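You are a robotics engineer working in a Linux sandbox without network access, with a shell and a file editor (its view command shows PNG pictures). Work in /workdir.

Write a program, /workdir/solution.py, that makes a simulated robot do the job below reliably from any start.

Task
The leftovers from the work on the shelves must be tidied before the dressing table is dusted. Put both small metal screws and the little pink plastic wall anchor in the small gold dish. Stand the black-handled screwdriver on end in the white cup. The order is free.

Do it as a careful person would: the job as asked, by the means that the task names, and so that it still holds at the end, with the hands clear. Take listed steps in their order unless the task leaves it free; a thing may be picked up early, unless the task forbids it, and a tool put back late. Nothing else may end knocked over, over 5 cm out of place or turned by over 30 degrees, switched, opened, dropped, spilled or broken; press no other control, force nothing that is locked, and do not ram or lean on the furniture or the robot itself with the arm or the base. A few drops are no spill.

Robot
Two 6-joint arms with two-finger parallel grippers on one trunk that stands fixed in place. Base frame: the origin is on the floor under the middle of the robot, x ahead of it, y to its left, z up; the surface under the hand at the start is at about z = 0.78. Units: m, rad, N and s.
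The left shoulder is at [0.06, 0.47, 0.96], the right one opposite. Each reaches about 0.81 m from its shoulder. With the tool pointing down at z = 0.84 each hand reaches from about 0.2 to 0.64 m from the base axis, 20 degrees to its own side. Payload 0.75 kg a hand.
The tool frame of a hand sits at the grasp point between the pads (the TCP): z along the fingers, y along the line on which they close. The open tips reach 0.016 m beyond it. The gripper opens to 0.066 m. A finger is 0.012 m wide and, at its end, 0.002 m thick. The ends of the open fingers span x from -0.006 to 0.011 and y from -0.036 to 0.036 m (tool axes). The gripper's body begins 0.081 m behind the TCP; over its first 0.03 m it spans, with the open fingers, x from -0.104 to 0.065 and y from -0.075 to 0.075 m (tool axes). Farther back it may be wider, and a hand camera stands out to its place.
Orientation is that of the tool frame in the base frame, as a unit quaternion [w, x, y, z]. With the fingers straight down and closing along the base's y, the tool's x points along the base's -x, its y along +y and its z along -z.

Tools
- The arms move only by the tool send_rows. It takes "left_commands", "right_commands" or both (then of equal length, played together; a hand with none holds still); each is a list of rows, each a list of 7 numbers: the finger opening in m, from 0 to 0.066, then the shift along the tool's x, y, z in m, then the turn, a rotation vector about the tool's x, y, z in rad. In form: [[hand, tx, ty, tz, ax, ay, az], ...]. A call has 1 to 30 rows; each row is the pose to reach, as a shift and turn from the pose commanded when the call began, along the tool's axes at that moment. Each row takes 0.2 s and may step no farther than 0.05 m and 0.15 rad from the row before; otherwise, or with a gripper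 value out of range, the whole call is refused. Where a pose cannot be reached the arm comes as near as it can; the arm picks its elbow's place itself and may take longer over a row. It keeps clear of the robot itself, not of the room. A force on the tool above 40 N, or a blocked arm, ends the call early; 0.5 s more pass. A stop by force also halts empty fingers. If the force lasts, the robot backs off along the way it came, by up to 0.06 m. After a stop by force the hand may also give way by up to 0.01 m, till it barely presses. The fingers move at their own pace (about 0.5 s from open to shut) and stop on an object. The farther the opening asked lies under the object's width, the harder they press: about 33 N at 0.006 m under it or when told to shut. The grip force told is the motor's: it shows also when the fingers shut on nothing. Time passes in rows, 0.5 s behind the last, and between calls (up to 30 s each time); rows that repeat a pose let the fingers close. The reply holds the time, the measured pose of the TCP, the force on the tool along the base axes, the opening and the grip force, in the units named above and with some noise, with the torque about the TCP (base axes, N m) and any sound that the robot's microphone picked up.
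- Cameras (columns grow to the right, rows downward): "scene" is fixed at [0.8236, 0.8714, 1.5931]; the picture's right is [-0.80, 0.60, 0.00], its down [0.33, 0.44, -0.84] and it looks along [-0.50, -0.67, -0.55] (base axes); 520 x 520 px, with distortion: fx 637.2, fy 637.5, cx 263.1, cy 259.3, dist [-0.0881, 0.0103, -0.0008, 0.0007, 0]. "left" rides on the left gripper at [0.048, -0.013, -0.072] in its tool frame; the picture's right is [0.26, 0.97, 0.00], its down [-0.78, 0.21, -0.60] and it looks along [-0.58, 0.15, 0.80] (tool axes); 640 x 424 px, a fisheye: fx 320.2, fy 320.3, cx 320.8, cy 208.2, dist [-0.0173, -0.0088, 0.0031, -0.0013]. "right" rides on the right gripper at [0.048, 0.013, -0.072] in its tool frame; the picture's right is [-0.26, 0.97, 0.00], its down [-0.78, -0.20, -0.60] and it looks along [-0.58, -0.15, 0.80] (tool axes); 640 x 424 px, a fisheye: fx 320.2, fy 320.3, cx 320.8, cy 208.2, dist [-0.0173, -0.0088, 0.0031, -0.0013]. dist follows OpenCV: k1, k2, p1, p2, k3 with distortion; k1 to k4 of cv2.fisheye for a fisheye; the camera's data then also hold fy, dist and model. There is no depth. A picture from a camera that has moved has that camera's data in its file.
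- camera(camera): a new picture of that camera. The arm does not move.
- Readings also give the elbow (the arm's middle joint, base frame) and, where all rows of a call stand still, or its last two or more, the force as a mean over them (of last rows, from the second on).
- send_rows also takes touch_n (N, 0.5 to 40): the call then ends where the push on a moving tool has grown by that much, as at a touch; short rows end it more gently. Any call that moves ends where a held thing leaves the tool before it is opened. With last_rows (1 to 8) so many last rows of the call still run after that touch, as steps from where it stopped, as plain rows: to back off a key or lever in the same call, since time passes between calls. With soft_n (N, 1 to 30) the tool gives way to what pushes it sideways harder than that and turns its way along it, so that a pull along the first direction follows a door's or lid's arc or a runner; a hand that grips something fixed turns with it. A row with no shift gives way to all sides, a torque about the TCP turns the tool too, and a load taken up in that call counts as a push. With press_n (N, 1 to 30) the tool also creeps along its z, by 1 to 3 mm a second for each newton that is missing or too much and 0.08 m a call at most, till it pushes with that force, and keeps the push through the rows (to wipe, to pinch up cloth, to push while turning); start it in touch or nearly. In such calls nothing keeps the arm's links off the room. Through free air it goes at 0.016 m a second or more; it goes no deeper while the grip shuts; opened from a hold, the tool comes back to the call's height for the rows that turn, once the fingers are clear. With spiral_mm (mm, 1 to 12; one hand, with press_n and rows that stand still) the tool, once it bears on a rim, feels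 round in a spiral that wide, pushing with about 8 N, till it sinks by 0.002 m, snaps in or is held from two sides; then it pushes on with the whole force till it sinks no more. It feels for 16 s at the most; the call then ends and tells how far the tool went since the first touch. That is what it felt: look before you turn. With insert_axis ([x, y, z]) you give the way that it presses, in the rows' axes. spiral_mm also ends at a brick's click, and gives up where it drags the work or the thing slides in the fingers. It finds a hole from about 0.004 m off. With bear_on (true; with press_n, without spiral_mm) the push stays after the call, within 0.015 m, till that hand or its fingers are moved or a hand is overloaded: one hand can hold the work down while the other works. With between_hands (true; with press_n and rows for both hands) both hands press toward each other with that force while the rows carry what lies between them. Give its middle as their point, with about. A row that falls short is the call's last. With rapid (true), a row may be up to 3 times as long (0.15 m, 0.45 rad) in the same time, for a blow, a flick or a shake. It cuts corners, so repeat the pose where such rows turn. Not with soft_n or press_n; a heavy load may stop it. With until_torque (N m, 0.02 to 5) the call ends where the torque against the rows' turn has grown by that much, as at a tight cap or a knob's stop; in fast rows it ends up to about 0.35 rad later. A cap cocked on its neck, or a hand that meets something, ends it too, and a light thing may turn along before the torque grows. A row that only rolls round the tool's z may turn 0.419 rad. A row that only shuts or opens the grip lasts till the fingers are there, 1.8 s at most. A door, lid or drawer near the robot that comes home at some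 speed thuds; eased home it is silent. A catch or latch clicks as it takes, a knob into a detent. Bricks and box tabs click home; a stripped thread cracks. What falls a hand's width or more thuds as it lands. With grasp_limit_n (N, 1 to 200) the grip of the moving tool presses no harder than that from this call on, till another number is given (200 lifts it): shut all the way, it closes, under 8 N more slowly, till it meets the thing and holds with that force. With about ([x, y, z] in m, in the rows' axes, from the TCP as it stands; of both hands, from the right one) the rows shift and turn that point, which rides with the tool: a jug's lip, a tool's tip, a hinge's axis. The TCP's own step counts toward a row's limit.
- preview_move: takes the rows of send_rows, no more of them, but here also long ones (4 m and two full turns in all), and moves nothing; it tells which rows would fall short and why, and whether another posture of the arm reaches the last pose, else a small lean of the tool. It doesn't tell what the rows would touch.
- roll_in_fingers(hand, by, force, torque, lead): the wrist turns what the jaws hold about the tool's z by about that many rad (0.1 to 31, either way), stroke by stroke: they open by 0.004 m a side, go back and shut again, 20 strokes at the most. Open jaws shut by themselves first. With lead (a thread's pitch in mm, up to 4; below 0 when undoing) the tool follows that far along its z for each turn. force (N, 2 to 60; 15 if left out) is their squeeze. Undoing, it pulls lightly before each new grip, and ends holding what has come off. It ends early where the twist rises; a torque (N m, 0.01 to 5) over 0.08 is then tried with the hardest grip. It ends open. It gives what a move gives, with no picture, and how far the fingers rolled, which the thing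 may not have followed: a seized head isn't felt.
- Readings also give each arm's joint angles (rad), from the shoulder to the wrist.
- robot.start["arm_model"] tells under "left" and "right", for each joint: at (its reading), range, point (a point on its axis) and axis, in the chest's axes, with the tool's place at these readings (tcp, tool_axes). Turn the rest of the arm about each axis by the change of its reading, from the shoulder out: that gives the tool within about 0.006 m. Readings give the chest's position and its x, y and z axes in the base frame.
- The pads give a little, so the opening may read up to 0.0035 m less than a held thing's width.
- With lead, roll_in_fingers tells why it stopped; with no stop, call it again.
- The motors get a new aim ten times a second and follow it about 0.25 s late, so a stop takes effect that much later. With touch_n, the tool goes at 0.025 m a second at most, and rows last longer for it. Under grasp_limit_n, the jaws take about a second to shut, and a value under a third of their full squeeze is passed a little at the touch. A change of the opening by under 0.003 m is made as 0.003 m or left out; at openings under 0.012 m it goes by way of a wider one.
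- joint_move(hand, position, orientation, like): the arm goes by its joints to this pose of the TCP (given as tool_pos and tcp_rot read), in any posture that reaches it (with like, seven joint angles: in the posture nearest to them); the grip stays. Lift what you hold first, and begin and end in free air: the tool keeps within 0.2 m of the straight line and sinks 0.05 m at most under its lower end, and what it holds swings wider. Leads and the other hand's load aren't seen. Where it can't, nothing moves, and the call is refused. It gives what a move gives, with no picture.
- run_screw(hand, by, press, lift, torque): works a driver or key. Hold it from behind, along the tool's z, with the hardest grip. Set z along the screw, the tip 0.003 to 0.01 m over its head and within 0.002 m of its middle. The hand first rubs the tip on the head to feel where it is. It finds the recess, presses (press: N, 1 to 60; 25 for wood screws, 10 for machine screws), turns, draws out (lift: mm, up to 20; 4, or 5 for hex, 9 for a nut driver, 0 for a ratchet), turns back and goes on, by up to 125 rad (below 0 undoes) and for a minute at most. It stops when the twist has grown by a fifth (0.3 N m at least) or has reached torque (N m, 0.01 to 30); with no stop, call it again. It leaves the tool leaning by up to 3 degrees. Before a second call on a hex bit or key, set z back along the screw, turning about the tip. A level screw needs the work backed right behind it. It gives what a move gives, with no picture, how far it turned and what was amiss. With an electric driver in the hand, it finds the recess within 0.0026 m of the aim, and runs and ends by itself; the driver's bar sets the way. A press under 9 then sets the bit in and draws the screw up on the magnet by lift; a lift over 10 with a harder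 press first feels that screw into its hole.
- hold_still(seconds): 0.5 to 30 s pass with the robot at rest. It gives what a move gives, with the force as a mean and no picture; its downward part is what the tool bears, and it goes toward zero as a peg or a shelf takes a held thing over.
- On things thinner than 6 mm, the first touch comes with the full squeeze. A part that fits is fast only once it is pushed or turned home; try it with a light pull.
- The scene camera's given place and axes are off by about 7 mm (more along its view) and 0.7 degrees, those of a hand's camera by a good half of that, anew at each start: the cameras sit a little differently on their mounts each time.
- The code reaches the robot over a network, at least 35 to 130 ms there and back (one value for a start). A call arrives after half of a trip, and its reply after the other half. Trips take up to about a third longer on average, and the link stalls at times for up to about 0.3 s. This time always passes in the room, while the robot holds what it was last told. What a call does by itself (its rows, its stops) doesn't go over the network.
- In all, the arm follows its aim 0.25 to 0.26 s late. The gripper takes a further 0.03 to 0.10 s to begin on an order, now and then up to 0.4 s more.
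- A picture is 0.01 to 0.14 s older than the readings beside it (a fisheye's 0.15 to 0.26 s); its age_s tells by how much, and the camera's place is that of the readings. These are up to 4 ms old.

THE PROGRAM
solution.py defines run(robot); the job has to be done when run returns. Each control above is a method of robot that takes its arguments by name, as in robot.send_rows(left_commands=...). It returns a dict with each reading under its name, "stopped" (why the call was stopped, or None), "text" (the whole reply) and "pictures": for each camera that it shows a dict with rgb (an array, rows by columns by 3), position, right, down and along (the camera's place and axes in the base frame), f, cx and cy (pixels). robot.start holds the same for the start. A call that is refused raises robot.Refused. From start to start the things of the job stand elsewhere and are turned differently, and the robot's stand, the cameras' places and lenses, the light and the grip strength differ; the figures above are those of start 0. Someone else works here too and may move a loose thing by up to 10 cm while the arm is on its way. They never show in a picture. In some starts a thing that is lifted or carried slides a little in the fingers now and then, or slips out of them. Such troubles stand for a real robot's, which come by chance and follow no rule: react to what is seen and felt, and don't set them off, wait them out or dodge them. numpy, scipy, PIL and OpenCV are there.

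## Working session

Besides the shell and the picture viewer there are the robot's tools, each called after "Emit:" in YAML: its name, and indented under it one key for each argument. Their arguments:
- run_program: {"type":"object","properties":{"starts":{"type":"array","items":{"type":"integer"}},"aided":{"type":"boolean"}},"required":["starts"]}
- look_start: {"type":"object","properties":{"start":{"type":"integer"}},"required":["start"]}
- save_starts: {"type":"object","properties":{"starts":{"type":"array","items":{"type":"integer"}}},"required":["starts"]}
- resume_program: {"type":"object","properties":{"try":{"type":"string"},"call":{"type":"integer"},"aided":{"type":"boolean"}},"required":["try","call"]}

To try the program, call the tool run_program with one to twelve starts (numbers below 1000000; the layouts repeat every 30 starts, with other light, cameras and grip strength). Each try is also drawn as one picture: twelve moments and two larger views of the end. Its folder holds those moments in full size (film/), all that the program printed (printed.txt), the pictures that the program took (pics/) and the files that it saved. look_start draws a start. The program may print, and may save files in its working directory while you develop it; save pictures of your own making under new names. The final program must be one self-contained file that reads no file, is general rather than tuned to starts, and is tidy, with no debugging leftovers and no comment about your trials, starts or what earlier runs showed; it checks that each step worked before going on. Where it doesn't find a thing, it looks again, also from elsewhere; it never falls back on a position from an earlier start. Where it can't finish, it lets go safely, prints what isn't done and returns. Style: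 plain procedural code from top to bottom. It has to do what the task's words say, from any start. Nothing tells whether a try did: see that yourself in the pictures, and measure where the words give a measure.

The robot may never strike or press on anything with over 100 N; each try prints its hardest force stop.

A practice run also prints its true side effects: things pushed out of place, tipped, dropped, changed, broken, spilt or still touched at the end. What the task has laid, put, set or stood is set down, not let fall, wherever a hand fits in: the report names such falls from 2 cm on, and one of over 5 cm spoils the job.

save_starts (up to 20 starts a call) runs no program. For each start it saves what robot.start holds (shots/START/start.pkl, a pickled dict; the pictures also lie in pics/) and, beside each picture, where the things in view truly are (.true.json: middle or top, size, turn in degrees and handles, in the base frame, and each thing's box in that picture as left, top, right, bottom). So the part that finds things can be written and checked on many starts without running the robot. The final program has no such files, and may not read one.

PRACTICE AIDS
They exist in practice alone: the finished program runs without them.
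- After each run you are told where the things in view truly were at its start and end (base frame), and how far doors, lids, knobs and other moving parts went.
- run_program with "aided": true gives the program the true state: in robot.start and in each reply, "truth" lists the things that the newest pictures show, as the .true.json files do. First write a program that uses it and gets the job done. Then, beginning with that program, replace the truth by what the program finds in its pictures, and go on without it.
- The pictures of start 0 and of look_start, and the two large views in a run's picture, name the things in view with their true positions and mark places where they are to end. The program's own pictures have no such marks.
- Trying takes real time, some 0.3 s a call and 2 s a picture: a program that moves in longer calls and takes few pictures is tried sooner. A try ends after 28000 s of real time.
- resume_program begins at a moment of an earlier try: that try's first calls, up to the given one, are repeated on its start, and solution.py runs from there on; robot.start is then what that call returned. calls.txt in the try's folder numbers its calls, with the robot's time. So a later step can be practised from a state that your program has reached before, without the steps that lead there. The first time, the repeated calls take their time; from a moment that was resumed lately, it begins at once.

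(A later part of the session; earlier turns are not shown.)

View /workdir/view/layouts.png

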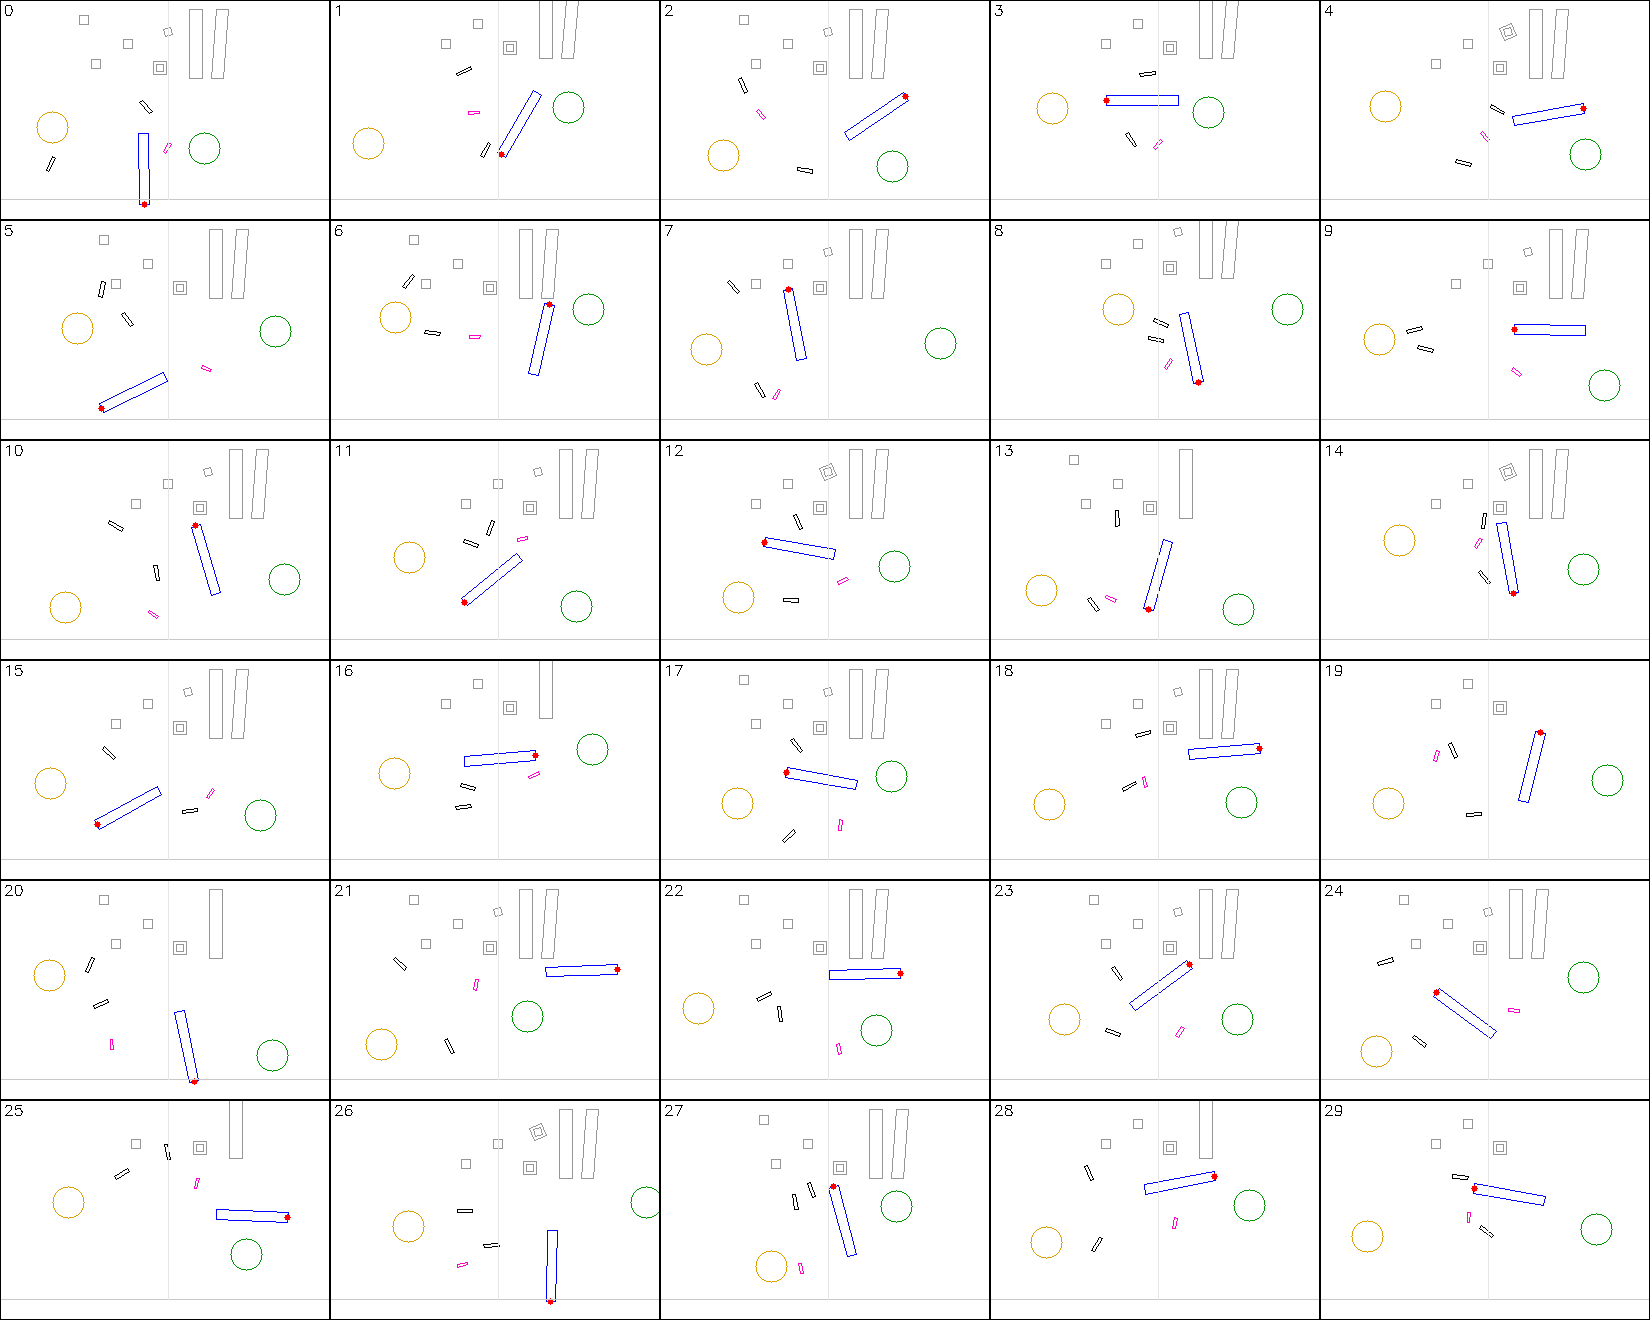

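View /workdir/view/scenes.png

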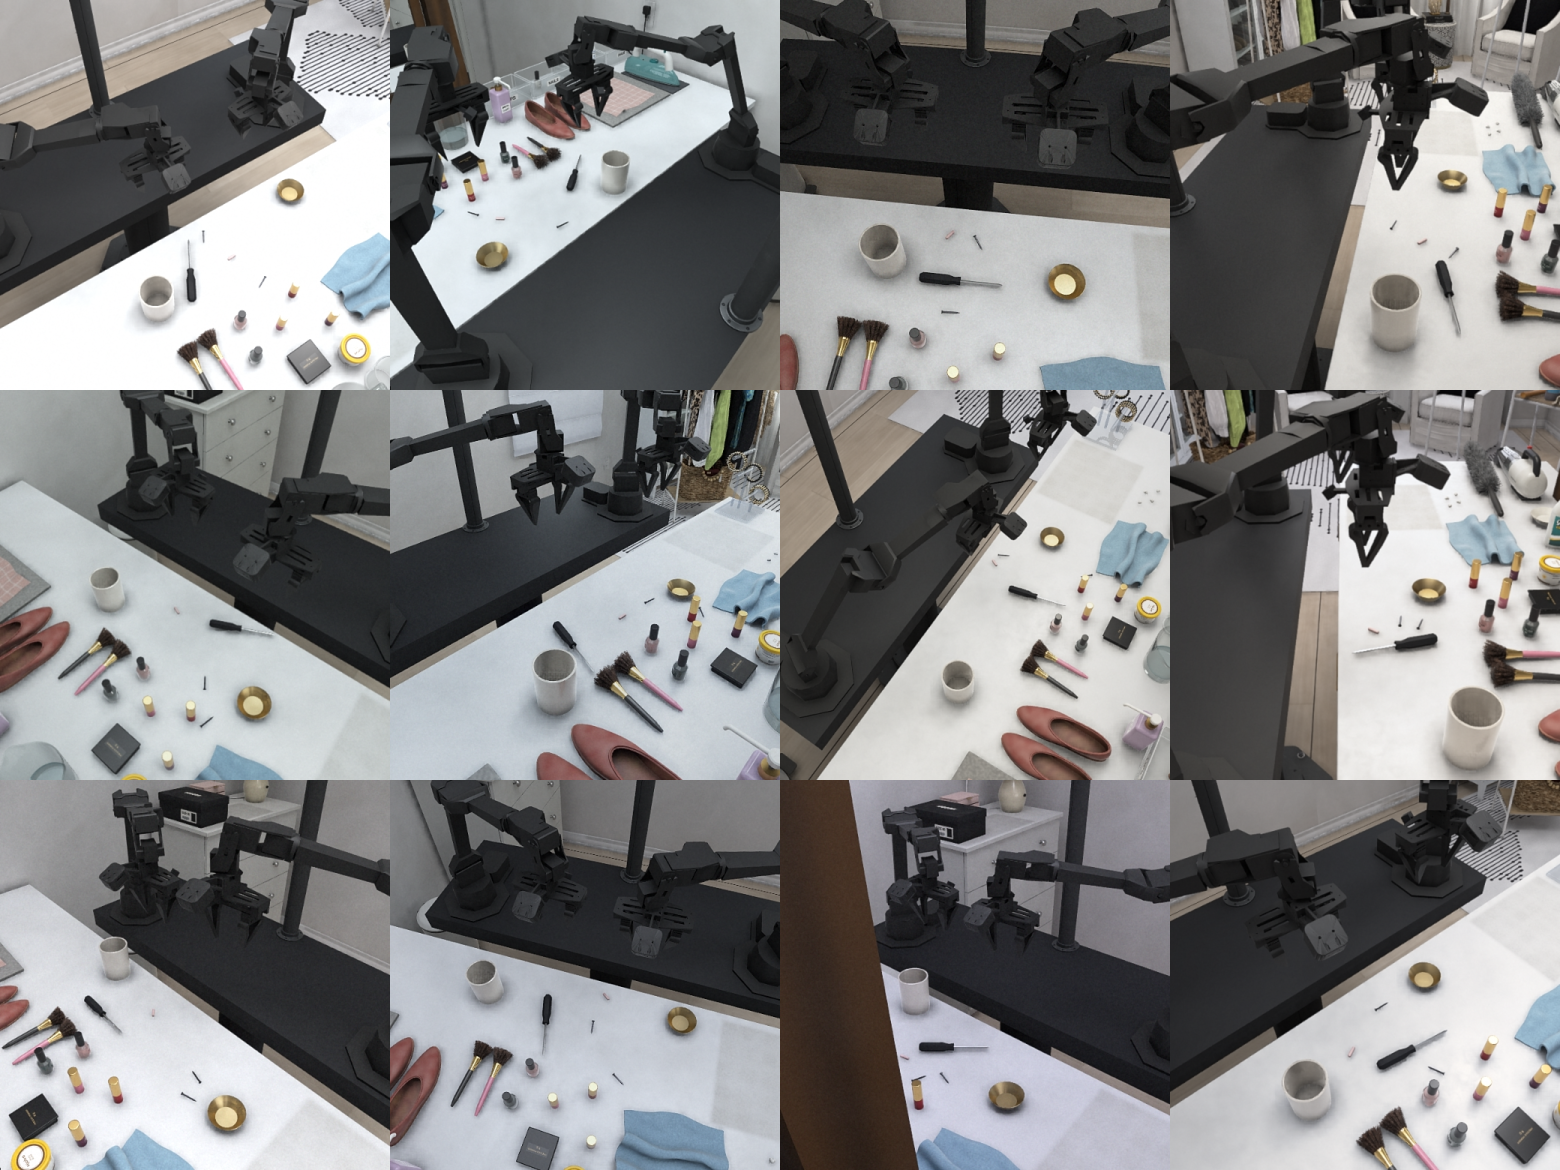

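```bash
cd /workdir; python3 - <<'E'
import cv2,numpy as np
ims=[]
for i in (1,3,5,8):
    ims.append(np.hstack([cv2.imread(f'shots/{i}/pics/000_{c}.png') for c in('right','left')]))
cv2.imwrite('view/hands.png',np.vstack(ims))
E
```

```text
(no output)
```

View /workdir/view/hands.png

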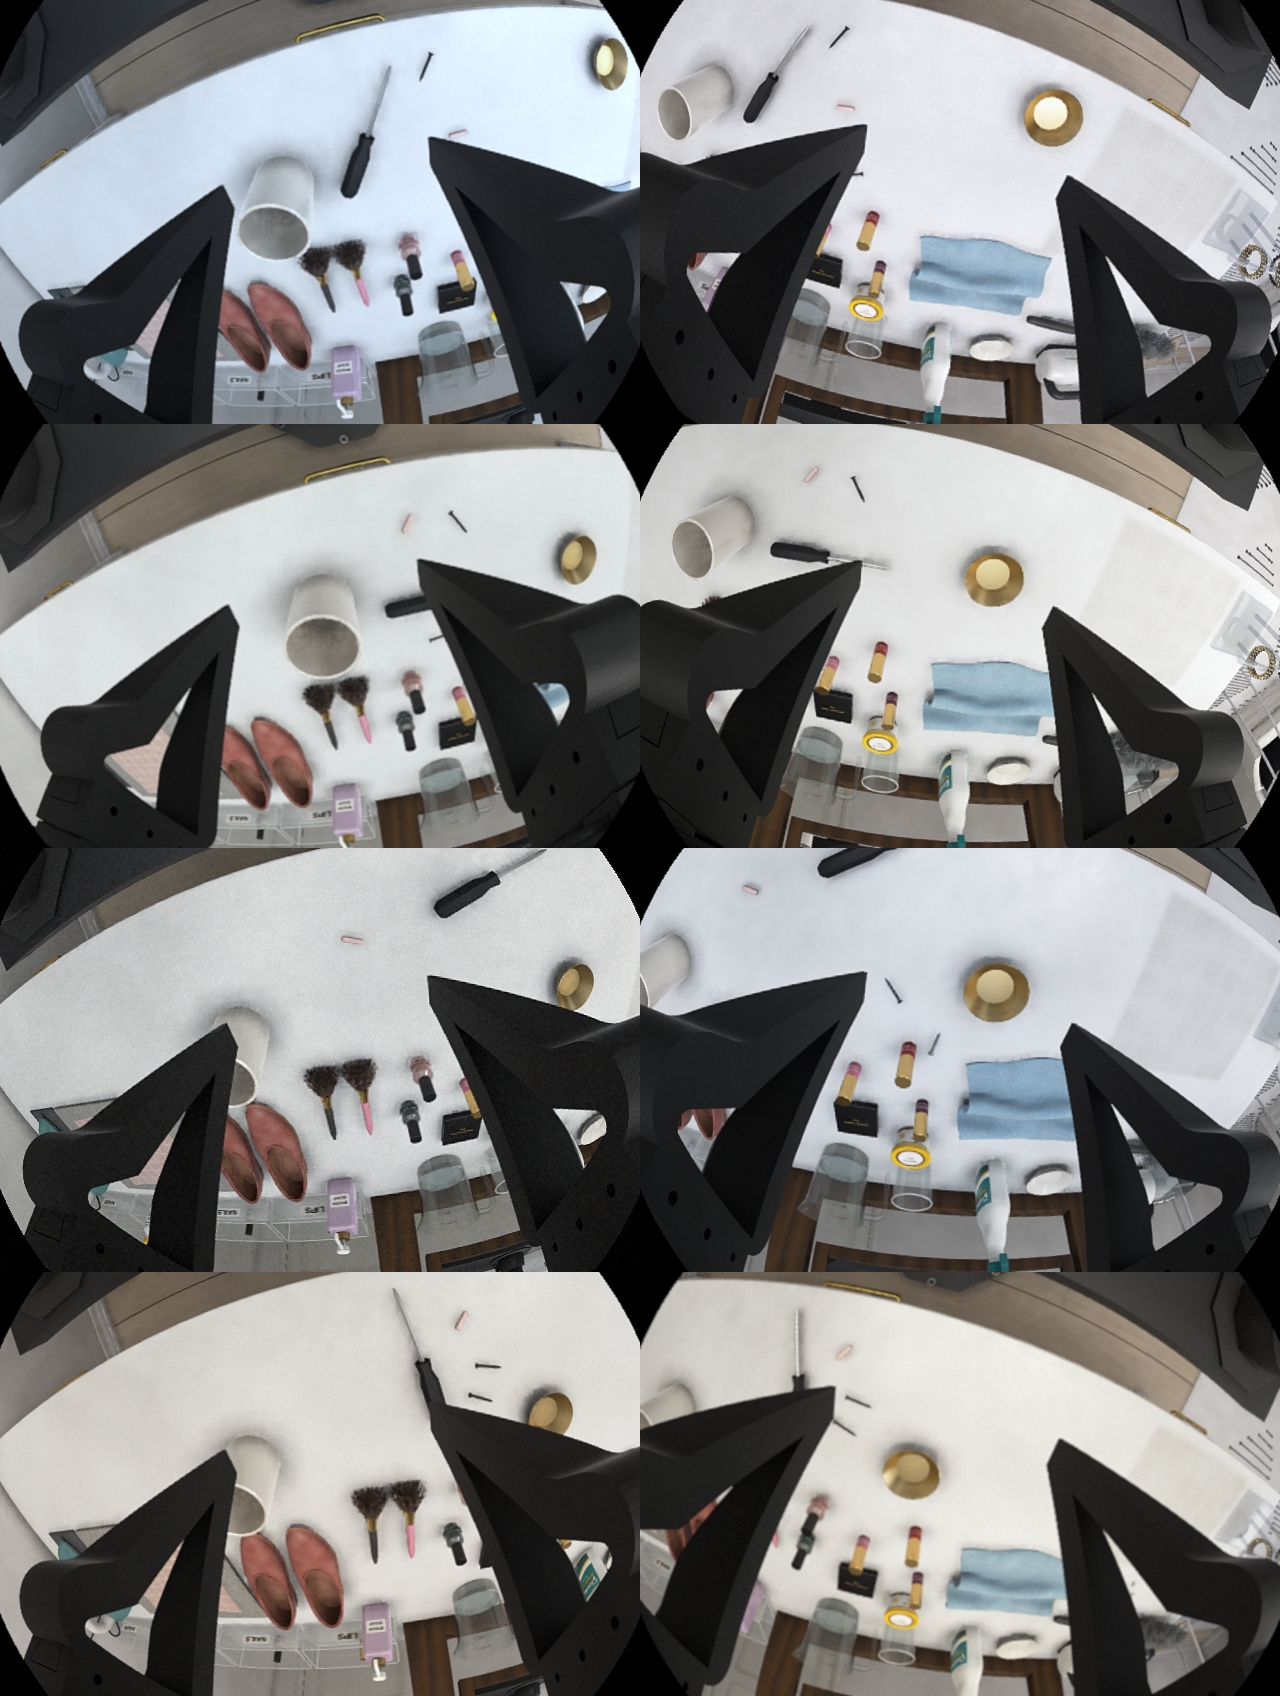

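```bash
cd /workdir; cat > dev/geo.py <<'E'
import numpy as np, json, pickle
from scipy.spatial.transform import Rotation as Rot
from scipy.optimize import least_squares
def cam_R(p): 
    R=np.array([p['right'],p['down'],p['along']]).T
    u,_,v=np.linalg.svd(R); return u@v
def proj_cam(p,X):
    X=np.atleast_2d(X)
    d=p['dist']
    if p['model']=='fisheye':
        r=np.hypot(X[:,0],X[:,1])+1e-12; th=np.arctan2(r,X[:,2]); t2=th*th
        td=th*(1+t2*(d[0]+t2*(d[1]+t2*(d[2]+t2*d[3]))))
        return np.c_[p['cx']+p['f']*td*X[:,0]/r,p['cy']+p['fy']*td*X[:,1]/r]
    x=X[:,0]/X[:,2];y=X[:,1]/X[:,2];r2=x*x+y*y;k=1+r2*(d[0]+r2*(d[1]+r2*d[4]))
    return np.c_[p['cx']+p['f']*(x*k+2*d[2]*x*y+d[3]*(r2+2*x*x)),p['cy']+p['fy']*(y*k+d[2]*(r2+2*y*y)+2*d[3]*x*y)]
def proj(p,X,R=None,t=None):
    R=cam_R(p) if R is None else R; t=np.array(p['position']) if t is None else t
    return proj_cam(p,(np.atleast_2d(X)-t)@R)
def corners(t):
    a=np.radians(t['yaw']);u=np.array([np.cos(a),np.sin(a),0]);w=np.array([-u[1],u[0],0]);z=np.array([0,0,1.])
    s=np.array(t['size'])/2
    return np.array([np.array(t['centre'])+i*s[0]*u+j*s[1]*w+k*s[2]*z for i in(-1,1) for j in(-1,1) for k in(-1,1)])
def quatR(q): return Rot.from_quat([q[1],q[2],q[3],q[0]]).as_matrix()
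def pnp(p,things,prior=0.3):
    W,H=(640,424) if p['model']=='fisheye' else (520,520)
    th=[t for t in things if t['name'] in('wood screw','wall anchor','lipstick cap','gilt dish','nail polish','brush cup','makeup brush','screwdriver') and t['box'][0]>1 and t['box'][1]>1 and t['box'][2]<W-1 and t['box'][3]<H-1]
    R0=cam_R(p);t0=np.array(p['position'])
    def f(x):
        R=Rot.from_rotvec(x[:3]).as_matrix()@R0;t=t0+x[3:]
        r=[]
        for o in th:
            uv=proj(p,corners(o),R,t);b=np.r_[uv.min(0),uv.max(0)];e=b-np.array(o['box'])
            w=1 if o['name'] in('wood screw','wall anchor','lipstick cap') else 0.2
            r+=[w*(e[0]+e[2])/2,w*(e[1]+e[3])/2]
        return np.r_[r,x[3:]/0.01*prior,x[:3]/0.1*prior]
    s=least_squares(f,np.zeros(6),loss='soft_l1')
    return s.x,np.sqrt(np.mean(s.fun**2)),len(th)
E
cat > dev/pnp0.py <<'E'
import sys; sys.path.insert(0,'dev')
from geo import *
np.set_printoptions(precision=1,suppress=True,linewidth=150)
for i in range(14):
    s=pickle.load(open(f'shots/{i}/start.pkl','rb'))
    out=''
    for c in('left','right'):
        p=s['pictures'][c];th=json.load(open(f'shots/{i}/pics/000_{c}.true.json'))['things']
        x,r,n=pnp(p,th)
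        R=quatR(s[c+'_tcp_rot']);rel=(np.array(p['position'])-s[c+'_tool_pos'])
        tcp=x[3:]+rel-Rot.from_rotvec(x[:3]).as_matrix()@rel
        out+=f" {c} rot{np.degrees(x[:3])} cam{x[3:]*1000} tcp{tcp*1000} r{r:.1f} n{n}"
    print(i,out)
for i in range(6):
    s=pickle.load(open(f'shots/{i}/start.pkl','rb'))
    for c in('left','right'):
        p=s['pictures'][c];R=quatR(s[c+'_tcp_rot'])
        print(i,c,(R.T@(np.array(p['position'])-s[c+'_tool_pos'])*1000),np.round(R.T@p['along'],3).tolist(),np.round(R.T@p['right'],3).tolist(),p['f'],p['cx'],p['cy'],p['dist'].tolist(),p['rgb'].shape)
E
python3 dev/pnp0.py
```

```text
Traceback (most recent call last):
  File "/workdir/dev/pnp0.py", line 9, in <module>
    x,r,n=pnp(p,th)
          ~~~^^^^^^
  File "/workdir/dev/geo.py", line 26, in pnp
    th=[t for t in things if t['name'] in('wood screw','wall anchor','lipstick cap','gilt dish','nail polish','brush cup','makeup brush','screwdriver') and t['box'][0]>1 and t['box'][1]>1 and t['box'][2]<W-1 and t['box'][3]<H-1]
                                                                                                                                                            ~^^^^^^^
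KeyError: 'box'
```

```bash
cd /workdir; sed -i "s/'screwdriver') and t\['box'\]\[0\]/'screwdriver') and 'box' in t and t['box'][0]/" dev/geo.py; python3 dev/pnp0.py
```

```text
0  left rot[-0.8 -1.2  3.2] cam[-15.5  -8.1  -7. ] tcp[-14.8  -6.4  -6.3] r1.4 n6 right rot[ 0.  -4.1 -2. ] cam[-11.5  12.7 -13.7] tcp[ -7.   10.9 -10. ] r0.5 n8
1  left rot[-0.   0.2  3.5] cam[  2.9 -13.6   1. ] tcp[  1.5 -10.7   0.8] r1.0 n7 right rot[-2.1 -2.  -2.1] cam[-11.6  11.4 -13.7] tcp[ -9.7   7.1 -11.5] r0.5 n8
2  left rot[ 0.9  1.5 -1.7] cam[-0.2 -6.2  6.2] tcp[-1.8 -6.5  5.1] r1.9 n8 right rot[-0.1  0.7  1.3] cam[ 5.9 -8.1  1.1] tcp[ 5.3 -7.1  0.6] r0.7 n9
3  left rot[ 0.4  1.1 -0.5] cam[-1.4 12.   2. ] tcp[-2.7 12.1  1.2] r1.7 n8 right rot[ 0.3  3.8 -1.1] cam[ 1.3 -2.1 15.8] tcp[-3.9 -2.6 12.7] r1.7 n9
4  left rot[-1.  -0.  -5.3] cam[-3.3 11.5  1.2] tcp[-2.3  5.9  1. ] r0.3 n8 right rot[-2.  -3.1 -0.2] cam[-9.2 13.  -2.5] tcp[-5.3 10.4  0.7] r0.5 n8
5  left rot[ 1.9 -2.2 -4.2] cam[-4.2 -9.6 -6. ] tcp[ -0.5 -10.9  -3.7] r0.5 n7 right rot[-2.5 -2.7  2.1] cam[-13.3   9.4  -4.9] tcp[-9.5  8.3 -2. ] r0.7 n7
6  left rot[-0.2  0.9  1.9] cam[-1.5  2.2  5.6] tcp[-3.1  3.5  4.8] r2.1 n10 right rot[-0.   0.1  3.2] cam[-8.6  3.3 -8.9] tcp[-7.9  6.  -9. ] r0.5 n6
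7  left rot[-1.6 -6.4  5.6] cam[-25.7 -17.  -42.8] tcp[-19.3 -13.8 -37.4] r1.1 n7 right rot[-3.5  0.1 -0.6] cam[ 6.5 15.4 -0.8] tcp[ 6.1 10.5  0. ] r1.5 n7
8  left rot[-3.3  4.9  2.3] cam[18.9 35.2  5. ] tcp[11.9 32.5  0.6] r1.5 n9 right rot[-2.1 -2.2  0.7] cam[-12.1  -8.9  -3.9] tcp[ -9.3 -10.9  -1.5] r0.8 n9
9  left rot[ 1.4 -2.   1.3] cam[ -0.8   0.4 -12.4] tcp[  1.4   3.3 -10.3] r1.7 n8 right rot[ 2.6  0.9 -1.2] cam[-4.8 -5.3  4.4] tcp[-6.2 -3.1  3.1] r0.6 n10
10  left rot[1.3 3.2 1.4] cam[ 3.2 -2.7  3.1] tcp[-1.3  0.1  1. ] r2.0 n8 right rot[-0.   1.5 -3.4] cam[15.7  5.  13.9] tcp[12.9  2.3 12.7] r0.7 n8
11  left rot[0.  3.2 2. ] cam[ 3.6  3.2 -0.2] tcp[-1.   4.8 -2.7] r0.4 n6 right rot[-1.1  1.   0.2] cam[  0.1  -1.8 -13.9] tcp[ -1.1  -3.1 -14.5] r0.5 n8
12  left rot[ 2.6 -1.5 -0.2] cam[12.7  2.  -8.3] tcp[14.7  5.1 -6.3] r0.4 n6 right rot[ 3.2 -0.4 -4.8] cam[-12.5  -3.7  -6.2] tcp[-13.   -3.6  -6.6] r0.4 n8
13  left rot[-0.1 -3.1  3.4] cam[-18.4 -11.5 -31.7] tcp[-15.3  -8.7 -29. ] r1.3 n4 right rot[-0.5 -2.7  2.3] cam[ 3.8  4.3 -5.9] tcp[ 7.6  5.7 -3.5] r0.6 n8
0 left [ 48.8 -13.8 -73.3] [-0.574, 0.152, 0.804] [0.257, 0.967, 0.0] 320.2 320.8 208.2 [-0.0173, -0.0088, 0.0031, -0.0013] (424, 640, 3)
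0 right [ 48.1  13.1 -72. ] [-0.575, -0.153, 0.804] [-0.255, 0.967, 0.002] 320.2 320.8 208.2 [-0.0173, -0.0088, 0.0031, -0.0013] (424, 640, 3)
1 left [ 48.2 -14.3 -73.6] [-0.576, 0.152, 0.804] [0.257, 0.966, 0.001] 320.2 320.8 208.2 [-0.0173, -0.0088, 0.0031, -0.0013] (424, 640, 3)
1 right [ 47.8  13.4 -72.2] [-0.575, -0.155, 0.804] [-0.257, 0.966, 0.002] 320.2 320.8 208.2 [-0.0173, -0.0088, 0.0031, -0.0013] (424, 640, 3)
2 left [ 48.4 -12.  -72.9] [-0.577, 0.152, 0.803] [0.256, 0.967, 0.001] 320.2 320.8 208.2 [-0.0173, -0.0088, 0.0031, -0.0013] (424, 640, 3)
2 right [ 48.2  12.5 -72.1] [-0.577, -0.153, 0.802] [-0.255, 0.967, 0.001] 320.2 320.8 208.2 [-0.0173, -0.0088, 0.0031, -0.0013] (424, 640, 3)
3 left [ 48.4 -13.7 -73.2] [-0.577, 0.153, 0.802] [0.255, 0.967, -0.001] 320.2 320.8 208.2 [-0.0173, -0.0088, 0.0031, -0.0013] (424, 640, 3)
3 right [ 48.2  13.1 -72.1] [-0.578, -0.153, 0.802] [-0.256, 0.967, 0.0] 320.2 320.8 208.2 [-0.0173, -0.0088, 0.0031, -0.0013] (424, 640, 3)
4 left [ 47.1 -13.  -73.1] [-0.578, 0.154, 0.801] [0.256, 0.967, -0.002] 320.2 320.8 208.2 [-0.0173, -0.0088, 0.0031, -0.0013] (424, 640, 3)
4 right [ 48.8  13.  -72.1] [-0.578, -0.153, 0.801] [-0.256, 0.967, -0.001] 320.2 320.8 208.2 [-0.0173, -0.0088, 0.0031, -0.0013] (424, 640, 3)
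5 left [ 48.9 -13.5 -72.9] [-0.577, 0.154, 0.802] [0.257, 0.967, -0.001] 320.2 320.8 208.2 [-0.0173, -0.0088, 0.0031, -0.0013] (424, 640, 3)
5 right [ 48.1  12.9 -72. ] [-0.577, -0.153, 0.802] [-0.255, 0.967, 0.0] 320.2 320.8 208.2 [-0.0173, -0.0088, 0.0031, -0.0013] (424, 640, 3)
```

```bash
cd /workdir; cat > dev/base.py <<'E'
import numpy as np, cv2, pickle, time
from scipy.spatial.transform import Rotation as Rot
np.set_printoptions(precision=4,suppress=True,linewidth=170)
DOWN=np.diag([-1.,1,-1])
def quatR(q): return Rot.from_quat([q[1],q[2],q[3],q[0]]).as_matrix()
def Rquat(R):
    q=Rot.from_matrix(R).as_quat(); return [float(q[3]),float(q[0]),float(q[1]),float(q[2])]
def rv(v): return Rot.from_rotvec(v).as_matrix()
S={}
LOG=[]
def upd(r,tag=''):
    S.update(r); LOG.append((tag,r)); return r
def pose(h): return np.array(S[h+'_tool_pos']),quatR(S[h+'_tcp_rot'])
def move(robot,h,p,R,w,step=0.03,hold=0,tag='',**kw):
    p0,R0=pose(h); d=R0.T@(np.array(p)-p0); a=Rot.from_matrix(R0.T@R).as_rotvec()
    n=int(max(1,np.ceil(np.linalg.norm(d)/step),np.ceil(np.linalg.norm(a)/0.12)))
    rows=[[w,*(d*k/n),*(a*k/n)] for k in range(1,n+1)]
    rows+=[rows[-1]]*hold
    r=upd(robot.send_rows(**{h+'_commands':[[float(x) for x in q] for q in rows]},**kw),tag)
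    p1,R1=pose(h)
    print(tag,'t',r['t'],'err',np.round((p1-p)*1000,1),np.round(np.degrees(Rot.from_matrix(R1@R.T).as_rotvec()),1),'F',r[h+'_force'],'w',r[h+'_width'],r[h+'_grasp_force'],r['stopped'],list(r['pictures']))
    return r
def shift(robot,h,d,w,n=1,hold=0,tag='',**kw):
    p0,R0=pose(h); d=R0.T@np.array(d,float)
    rows=[[w,*(d*k/n),0,0,0] for k in range(1,n+1)]
    rows+=[rows[-1]]*hold
    r=upd(robot.send_rows(**{h+'_commands':[[float(x) for x in q] for q in rows]},**kw),tag)
    p1,R1=pose(h)
    print(tag,'t',r['t'],'p',p1,'dp',np.round((p1-p0)*1000,1),'dR',np.round(np.degrees(Rot.from_matrix(R1@R0.T).as_rotvec()),1),'F',r[h+'_force'],'w',r[h+'_width'],r[h+'_grasp_force'],r['stopped'])
    return r
def snap(robot,c,tag=''):
    return upd(robot.camera(camera=c),tag)
def dump(): pickle.dump(LOG,open('log.pkl','wb'))
E
cat > dev/e1.py <<'E'
def run(robot):
    upd(robot.start,'start')
    h='left'
    t0=time.time()
    r=move(robot,h,[0.37,0.17,1.0],DOWN,0.066,tag='a')
    print(r['text']); print(r.keys()); print(time.time()-t0)
    r=snap(robot,h,'a');print(r['text']); print(time.time()-t0)
    for z in (0.92,0.86,0.83):
        move(robot,h,[0.37,0.17,z],DOWN,0.066,tag=f'z{z}')
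        move(robot,h,[0.37,0.17,z],DOWN,0.066,tag=f'z{z}')
        snap(robot,h,f'z{z}')
    for w in (0.04,0.025,0.012,0.0):
        shift(robot,h,[0,0,0],w,hold=2,tag=f'w{w}')
        snap(robot,h,f'w{w}')
    shift(robot,h,[0,0,0],0.025,hold=2)
    for k in range(22):
        shift(robot,h,[0,0,-0.003],0.025,tag=f'd{k}')
        if abs(S[h+'_force'][2])>25: break
    snap(robot,h,'touch'); snap(robot,'scene','touch')
    for k in range(10):
        shift(robot,h,[0,0,0.003],0.025,tag=f'u{k}')
    shift(robot,h,[0,0,0.02],0.025,tag='up')
    r=shift(robot,h,[0,0,-0.06],0.025,n=20,tag='touch_n',touch_n=4)
    print(r['text'])
    shift(robot,h,[0,0,0.05],0.025,n=2,tag='up')
    r=robot.preview_move(left_commands=[[0.03,-0.15,-0.17,0,0,0,0],[0.03,-0.2,-0.25,0,0,0,0]]); print(r)
    dump()
E
cat dev/base.py dev/e1.py > solution.py
```

```text
(no output)
```

Emit:
run_program:
  starts: [0]
  aided: true

```text
start 0: the program ran to its end; ended at 38 s after 51 calls; force stops 0; side effects: none; picture: runs/003_start0/film.png
truly, at the start (base frame, m): wood screw middle [0.289, 0.293, 0.784], turned 154.0 degrees; gilt dish middle [0.382, 0.289, 0.792], turned -149.0 degrees; wood screw middle [0.432, 0.055, 0.784], turned -138.0 degrees; wall anchor middle [0.33, 0.002, 0.783], turned -33.0 degrees; screwdriver middle [0.278, 0.06, 0.79], turned -179.0 degrees; brush cup middle [0.329, -0.09, 0.833], turned 143.0 degrees; polish cap middle [0.53, 0.02, 0.821], turned 90.0 degrees; lipstick cap middle [0.54, 0.18, 0.83], turned 90.0 degrees; lipstick middle [0.54, 0.18, 0.814], turned 90.0 degrees; nail polish middle [0.53, 0.02, 0.805], turned 90.0 degrees; makeup brush middle [0.59, -0.07, 0.796], turned -180.0 degrees; lipstick cap middle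 [0.59, 0.1, 0.83], turned 90.0 degrees; lipstick cap middle [0.65, 0.21, 0.83], turned 90.0 degrees; microfiber cloth middle [0.625, 0.39, 0.791], its own corners [[0.693, 0.281, 0.783], [0.713, 0.514, 0.784], [0.533, 0.501, 0.783], [0.554, 0.263, 0.785]], 69% lying open; makeup brush middle [0.59, -0.13, 0.796], turned 176.0 degrees; polish cap middle [0.62, 0.0, 0.821], turned 110.0 degrees
truly, at the end (base frame, m): wood screw middle [0.289, 0.293, 0.784], turned 154.0 degrees; gilt dish middle [0.382, 0.289, 0.792], turned -149.0 degrees; wood screw middle [0.432, 0.055, 0.784], turned -138.0 degrees; wall anchor middle [0.33, 0.002, 0.783], turned -33.0 degrees; screwdriver middle [0.278, 0.06, 0.79], turned -179.0 degrees; brush cup middle [0.329, -0.09, 0.833], turned 143.0 degrees; lipstick cap middle [0.54, 0.18, 0.83], turned 90.0 degrees; lipstick middle [0.54, 0.18, 0.814], turned 90.0 degrees; polish cap middle [0.53, 0.02, 0.821], turned 90.0 degrees; nail polish middle [0.53, 0.02, 0.805], turned 90.0 degrees; lipstick cap middle [0.59, 0.1, 0.83], turned 90.0 degrees; lipstick middle [0.59, 0.1, 0.814], turned 90.0 degrees; lipstick cap middle [0.65, 0.21, 0.83], turned 90.0 degrees; lipstick middle [0.65, 0.21, 0.814], turned 90.0 degrees; polish cap middle [0.62, 0.0, 0.821], turned 110.0 degrees; nail polish middle [0.62, 0.0, 0.805], turned 110.0 degrees
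 by 0.061 m and 0.0 rad; no clear posture reaches the last pose from here)', 'left hand would fall short': 'row 1, 2 (row 1: the arm is stretched; short by 0.061 m and 0.0 rad; no clear posture reaches the last pose from here)', 'truth': [{'name': 'wood screw', 'centre': [0.289, 0.293, 0.784], 'size': [0.038, 0.008, 0.009], 'yaw': 154.0, 'tilt': 9, 'foot_top_z': [0.778, 0.789]}, {'name': 'gilt dish', 'centre': [0.382, 0.289, 0.792], 'size': [0.08, 0.08, 0.024], 'yaw': -149.0, 'tilt': 0, 'foot_top_z': [0.78, 0.804]}, {'name': 'wood screw', 'centre': [0.432, 0.055, 0.784], 'size': [0.038, 0.008, 0.009], 'yaw': -138.0, 'tilt': 9, 'foot_top_z': [0.778, 0.789]}, {'name': 'wall anchor', 'centre': [0.33, 0.002, 0.783], 'size': [0.026, 0.007, 0.007], 'yaw': -33.0, 'tilt': 0, 'foot_top_z': [0.78, 0.787]}, {'name': 'screwdriver', 'centre': [0.278, 0.06, 0.79], 'size': [0.178, 0.024, 0.022], 'yaw': -179.0, 'tilt': 9, 'foot_top_z': [0.777, 0.803]}, {'name': 'brush cup', 'centre': [0.329, -0.09, 0.833], 'size': [0.084, 0.08, 0.105], 'yaw': 143.0, 'tilt': 0, 'foot_top_z': [0.78, 0.885]}, {'name': 'lipstick cap', 'centre': [0.54, 0.18, 0.83], 'size': [0.021, 0.021, 0.044], 'yaw': 90.0, 'tilt': 0, 'foot_top_z': [0.808, 0.852]}, {'name': 'lipstick', 'centre': [0.54, 0.18, 0.814], 'size': [0.021, 0.021, 0.068], 'yaw': 90.0, 'tilt': 0, 'foot_top_z': [0.78, 0.848]}, {'name': 'polish cap', 'centre': [0.53, 0.02, 0.821], 'size': [0.019, 0.019, 0.068], 'yaw': 90.0, 'tilt': 0, 'foot_top_z': [0.787, 0.855]}, {'name': 'nail polish', 'centre': [0.53, 0.02, 0.805], 'size': [0.033, 0.033, 0.051], 'yaw': 90.0, 'tilt': 0, 'foot_top_z': [0.78, 0.831]}, {'name': 'lipstick cap', 'centre': [0.59, 0.1, 0.83], 'size': [0.021, 0.021, 0.044], 'yaw': 90.0, 'tilt': 0, 'foot_top_z': [0.808, 0.852]}, {'name': 'lipstick',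 'centre': [0.59, 0.1, 0.814], 'size': [0.021, 0.021, 0.068], 'yaw': 90.0, 'tilt': 0, 'foot_top_z': [0.78, 0.848]}, {'name': 'lipstick cap', 'centre': [0.65, 0.21, 0.83], 'size': [0.021, 0.021, 0.044], 'yaw': 90.0, 'tilt': 0, 'foot_top_z': [0.808, 0.852]}, {'name': 'lipstick', 'centre': [0.65, 0.21, 0.814], 'size': [0.021, 0.021, 0.068], 'yaw': 90.0, 'tilt': 0, 'foot_top_z': [0.78, 0.848]}, {'name': 'polish cap', 'centre': [0.62, 0.0, 0.821], 'size': [0.019, 0.019, 0.068], 'yaw': 110.0, 'tilt': 0, 'foot_top_z': [0.787, 0.855]}, {'name': 'nail polish', 'centre': [0.62, 0.0, 0.805], 'size': [0.033, 0.033, 0.051], 'yaw': 110.0, 'tilt': 0, 'foot_top_z': [0.78, 0.831]}], 'pictures': {}}
```

```bash
cd /workdir; ls runs/003_start0 runs/003_start0/pics | head -60; cut -c1-260 runs/003_start0/printed.txt
```

```text
runs/003_start0:
calls.txt
film
film.png
log.pkl
pics
printed.txt
solution.py

runs/003_start0/pics:
000_left.json
000_left.png
000_right.json
000_right.png
000_scene.json
000_scene.png
002_left.json
002_left.png
005_left.json
005_left.png
009_left.json
009_left.png
012_left.json
012_left.png
014_left.json
014_left.png
016_left.json
016_left.png
019_left.json
019_left.png
021_left.json
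021_left.png
040_left.json
040_left.png
041_scene.json
041_scene.png
a t 1.8 err [-1.7  3.5  1.7] [ 0.1  0.3 -0.1] F [-9.7, 10.6, -4.2] w 0.0661 0.0 None []
t: 1.8
left_tool_pos: [0.3683, 0.1735, 1.0017]
left_tcp_rot: [-0.003, 0.001, 1.0, 0.001]
left_force: [-9.7, 10.6, -4.2]
left_ft_torque: [0.2, 0.37, 0.0]
left_width: 0.0661
left_grasp_force: 0.0
left_joint angles: [0.764, 0.246, 0.0, 1.442, 0.003, 1.459, 0.761]
left_elbow: [0.1538, 0.3799, 1.236]
right_tool_pos: [0.2898, -0.0239, 1.0692]
right_tcp_rot: [-0.003, 0.0, 1.0, -0.007]
right_force: [1.5, 1.1, 1.7]
right_ft_torque: [-0.11, 0.13, 0.03]
right_width: 0.0661
right_grasp_force: 0.1
right_joint angles: [1.096, 0.611, 0.0, 0.63, -0.002, 1.916, 1.094]
right_elbow: [0.161, -0.2739, 1.1719]
left joints allow a turn about the tool's z of: [3.84, -2.269]
chest position: [-0.0001, -0.0002, 0.96]
chest axes: [[1.0, 0.0, 0.0], [0.0, 1.0, 0.0], [0.0, 0.0, 1.0]]
dict_keys(['stopped', 'text', 't', 'left_tool_pos', 'left_tcp_rot', 'left_force', 'left_ft_torque', 'left_width', 'left_grasp_force', 'left_joint angles', 'left_elbow', 'right_tool_pos', 'right_tcp_rot', 'right_force', 'right_ft_torque', 'right_width', 'right_
1.178682565689087
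taken
2.026256799697876
z0.92 t 3.0 err [ 4.1 -3.4  4.6] [-0.1 -0.6 -0.1] F [2.1, -0.1, 6.2] w 0.0661 0.0 None []
z0.92 t 3.8 err [-1.1 -0.3 -6.4] [0.1 0.1 0.1] F [5.8, -5.4, 2.9] w 0.0661 0.2 None []
z0.86 t 4.8 err [ 0.9 -1.9  6.4] [-0.3 -0.5  0.1] F [3.2, -2.1, 5.5] w 0.0661 0.2 None []
z0.86 t 5.6 err [-0.3 -0.4 -0.9] [ 0.  -0.1  0.1] F [0.8, -2.7, 6.4] w 0.0661 0.0 None []
z0.83 t 6.5 err [-0.5 -0.3  0.5] [0.2 0.1 0.1] F [1.5, -1.5, 5.3] w 0.0661 0.1 None []
z0.83 t 7.2 err [ 0.1  0.8 -1.3] [-0.1  0.3 -0.5] F [2.4, -2.4, 5.4] w 0.0661 0.0 None []
w0.04 t 8.7 p [0.37   0.1709 0.8284] dp [-0.1  0.1 -0.3] dR [0.  0.  0.2] F [-1.1, 0.0, 4.8] w 0.0399 0.0 None
w0.025 t 10.1 p [0.3699 0.171  0.8282] dp [-0.1  0.1 -0.2] dR [0. 0. 0.] F [-0.7, 1.0, 5.3] w 0.0251 0.1 None
w0.012 t 11.6 p [0.3699 0.1711 0.828 ] dp [ 0.   0.1 -0.2] dR [ 0.   0.1 -0. ] F [-1.8, 2.9, 3.0] w 0.0122 0.1 None
w0.0 t 12.8 p [0.3698 0.1712 0.8278] dp [-0.1  0.1 -0.2] dR [0. 0. 0.] F [-1.4, 2.0, 3.4] w 0.0 25.3 None
 t 14.2 p [0.3698 0.1711 0.8277] dp [ 0.  -0.1 -0.1] dR [ 0.1 -0.  -0. ] F [-1.6, 1.9, 3.2] w 0.0251 0.0 None
d0 t 15.0 p [0.3701 0.1709 0.8261] dp [ 0.3 -0.2 -1.6] dR [-0.1 -0.1  0. ] F [1.0, -1.0, 5.3] w 0.0251 0.1 None
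d1 t 15.8 p [0.3703 0.1709 0.8227] dp [ 0.2  0.  -3.4] dR [ 0.1  0.1 -0. ] F [-0.6, -1.5, 5.2] w 0.0251 0.2 None
d2 t 16.6 p [0.3702 0.1711 0.8203] dp [-0.1  0.2 -2.4] dR [-0.1 -0.1  0. ] F [2.7, -2.6, 5.5] w 0.0251 0.0 None
d3 t 17.3 p [0.3702 0.171  0.8176] dp [ 0.  -0.1 -2.7] dR [0. 0. 0.] F [2.3, -2.3, 5.1] w 0.0251 0.0 None
d4 t 18.1 p [0.3705 0.171  0.8143] dp [ 0.3  0.  -3.3] dR [0. 0. 0.] F [2.2, -1.6, 5.5] w 0.0251 0.0 None
d5 t 18.9 p [0.3699 0.1711 0.8106] dp [-0.6  0.1 -3.7] dR [ 0.1  0.1 -0. ] F [-1.4, 0.5, 5.5] w 0.0251 0.1 None
d6 t 19.6 p [0.3702 0.1709 0.8089] dp [ 0.3 -0.2 -1.7] dR [-0.1 -0.1  0. ] F [2.5, -2.8, 5.7] w 0.0251 0.1 None
d7 t 20.4 p [0.3702 0.1711 0.8056] dp [ 0.   0.2 -3.3] dR [ 0.1  0.1 -0. ] F [1.8, -0.6, 4.7] w 0.0251 0.0 None
d8 t 21.2 p [0.3705 0.1707 0.8023] dp [ 0.3 -0.4 -3.3] dR [0. 0. 0.] F [1.3, -0.3, 5.0] w 0.0251 0.1 None
d9 t 21.9 p [0.3702 0.1711 0.7998] dp [-0.3  0.4 -2.5] dR [-0.1 -0.1  0. ] F [1.8, -2.5, 5.6] w 0.0251 0.0 None
d10 t 22.7 p [0.3702 0.1709 0.7965] dp [ 0.  -0.2 -3.3] dR [ 0.1 -0.  -0. ] F [0.8, -0.4, 4.3] w 0.0251 0.0 None
d11 t 23.5 p [0.3703 0.1708 0.7963] dp [ 0.1 -0.1 -0.2] dR [-0.1  0.   0. ] F [-1.1, 0.6, 11.4] w 0.0255 1.0 None
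d12 t 24.3 p [0.3704 0.1706 0.7962] dp [ 0.1 -0.2 -0.1] dR [0. 0. 0.] F [-2.1, 1.9, 17.5] w 0.0255 2.1 None
d13 t 25.0 p [0.3705 0.1704 0.7962] dp [ 0.1 -0.2  0. ] dR [-0.2 -0.2  0. ] F [0.3, 0.3, 22.9] w 0.0258 3.4 None
d14 t 25.8 p [0.3704 0.1705 0.7961] dp [-0.1  0.1 -0.1] dR [-0.  -0.1  0. ] F [-3.6, 2.8, 31.2] w 0.0262 4.8 None
u0 t 26.7 p [0.3703 0.1706 0.7962] dp [-0.1  0.1  0.1] dR [0. 0. 0.] F [-4.5, 4.2, 25.8] w 0.0262 4.2 None
u1 t 27.5 p [0.3703 0.1706 0.7962] dp [0. 0. 0.] dR [0. 0. 0.] F [-3.2, 2.9, 20.7] w 0.0262 4.1 None
u2 t 28.3 p [0.3702 0.1709 0.7962] dp [-0.1  0.3  0. ] dR [0. 0. 0.] F [-2.6, 3.6, 13.1] w 0.0258 1.9 None
u3 t 29.0 p [0.3702 0.171  0.7962] dp [0.  0.1 0. ] dR [ 0.1  0.1 -0. ] F [-6.0, 5.2, 5.6] w 0.0251 1.1 None
u4 t 30.0 p [0.3701 0.1711 0.7963] dp [-0.1  0.1  0.1] dR [0. 0. 0.] F [-4.4, 4.0, 0.9] w 0.0247 0.1 None
u5 t 30.8 p [0.3686 0.1728 0.7964] dp [-1.5  1.7  0.1] dR [ 0.6  0.5 -0. ] F [-4.0, 3.1, -0.6] w 0.0251 0.0 None
u6 t 31.5 p [0.3681 0.1733 0.7964] dp [-0.5  0.5  0. ] dR [0.  0.2 0. ] F [-0.1, 0.0, -3.2] w 0.0251 0.1 None
u7 t 32.3 p [0.367  0.1744 0.7965] dp [-1.1  1.1  0.1] dR [ 0.3  0.3 -0. ] F [-1.0, 0.2, -4.4] w 0.0251 0.1 None
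u8 t 33.1 p [0.3661 0.1753 0.7967] dp [-0.9  0.9  0.2] dR [ 0.3  0.1 -0. ] F [1.4, -1.7, -6.2] w 0.0251 0.0 None
u9 t 33.8 p [0.3651 0.1761 0.7967] dp [-1.   0.8  0. ] dR [0.2 0.5 0. ] F [1.8, -1.1, -8.3] w 0.0251 0.0 None
up t 34.6 p [0.3642 0.1769 0.8154] dp [-0.9  0.8 18.7] dR [ 0.1  0.1 -0. ] F [-0.7, 1.1, -8.7] w 0.0251 0.0 None
touch_n t 36.6 p [0.3683 0.1729 0.8154] dp [ 4.1 -4.   0. ] dR [-1.  -1.3  0. ] F [-0.8, -0.1, -1.0] w 0.0251 0.1 stopped in row 7 (left hand): the force on the tool changed by as much as was asked; the commanded pose now lies on the row's line, as far along a
t: 36.6
left_tool_pos: [0.3683, 0.1729, 0.8154]
left_tcp_rot: [-0.005, 0.002, 1.0, 0.003]
left_force: [-0.8, -0.1, -1.0]
left_ft_torque: [-0.29, -0.27, -0.02]
left_width: 0.0251
left_grasp_force: 0.1
left_joint angles: [0.764, 0.485, 0.0, 1.74, 0.005, 0.929, 0.757]
left_elbow: [0.1989, 0.337, 1.198]
right_tool_pos: [0.2892, -0.0233, 1.0688]
right_tcp_rot: [-0.002, -0.001, 1.0, -0.007]
right_force: [-1.2, -0.1, 0.1]
right_ft_torque: [-0.01, 0.03, 0.05]
right_width: 0.0661
right_grasp_force: 0.1
right_joint angles: [1.098, 0.611, 0.0, 0.63, -0.003, 1.915, 1.094]
right_elbow: [0.1611, -0.273, 1.1709]
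left joints allow a turn about the tool's z of: [3.665, -2.269]
chest position: [-0.0002, -0.0001, 0.96]
chest axes: [[1.0, 0.0, 0.0], [0.0, 1.0, 0.0], [0.0, 0.0, 1.0]]
stopped in row 7 (left hand): the force on the tool changed by as much as was asked; the commanded pose now lies on the row's line, as far along as the tool got
up t 37.6 p [0.3651 0.1759 0.8526] dp [-3.2  3.  37.2] dR [ 1.   1.3 -0. ] F [-0.7, 0.8, -8.6] w 0.0251 0.1 None
{'stopped': None, 'text': 'left hand would fall short: row 1, 2 (row 1: the arm is stretched; short by 0.061 m and 0.0 rad; no clear posture reaches the last pose from here)', 'left hand would fall short': 'row 1, 2 (row 1: the arm is stretched; short by 0.061
```

```bash
cd /workdir; cat > dev/mont.py <<'E'
import sys,cv2,numpy as np
def mont(files,out,cols=3,scale=1.0,crop=None):
    ims=[]
    for f in files:
        im=cv2.imread(f)
        if crop: im=im[crop[1]:crop[3],crop[0]:crop[2]]
        im=cv2.resize(im,None,fx=scale,fy=scale,interpolation=cv2.INTER_AREA if scale<1 else cv2.INTER_CUBIC)
        cv2.putText(im,'/'.join(f.split('/')[-3::2])[:-4],(3,14),0,0.45,(0,200,0),1); ims.append(im)
    H=max(i.shape[0] for i in ims);W=max(i.shape[1] for i in ims)
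    ims=[cv2.copyMakeBorder(i,0,H-i.shape[0],0,W-i.shape[1],cv2.BORDER_CONSTANT) for i in ims]
    while len(ims)%cols: ims.append(np.zeros_like(ims[0]))
    cv2.imwrite(out,np.vstack([np.hstack(ims[r:r+cols]) for r in range(0,len(ims),cols)]))
if __name__=='__main__':
    mont(sys.argv[4:],'view/'+sys.argv[1]+'.png',int(sys.argv[2]),float(sys.argv[3]))
E
P=runs/003_start0/pics; python3 dev/mont.py m 3 0.8 $P/002_left.png $P/005_left.png $P/012_left.png $P/014_left.png $P/016_left.png $P/019_left.png $P/021_left.png $P/040_left.png $P/041_scene.png
```

```text
(no output)
```

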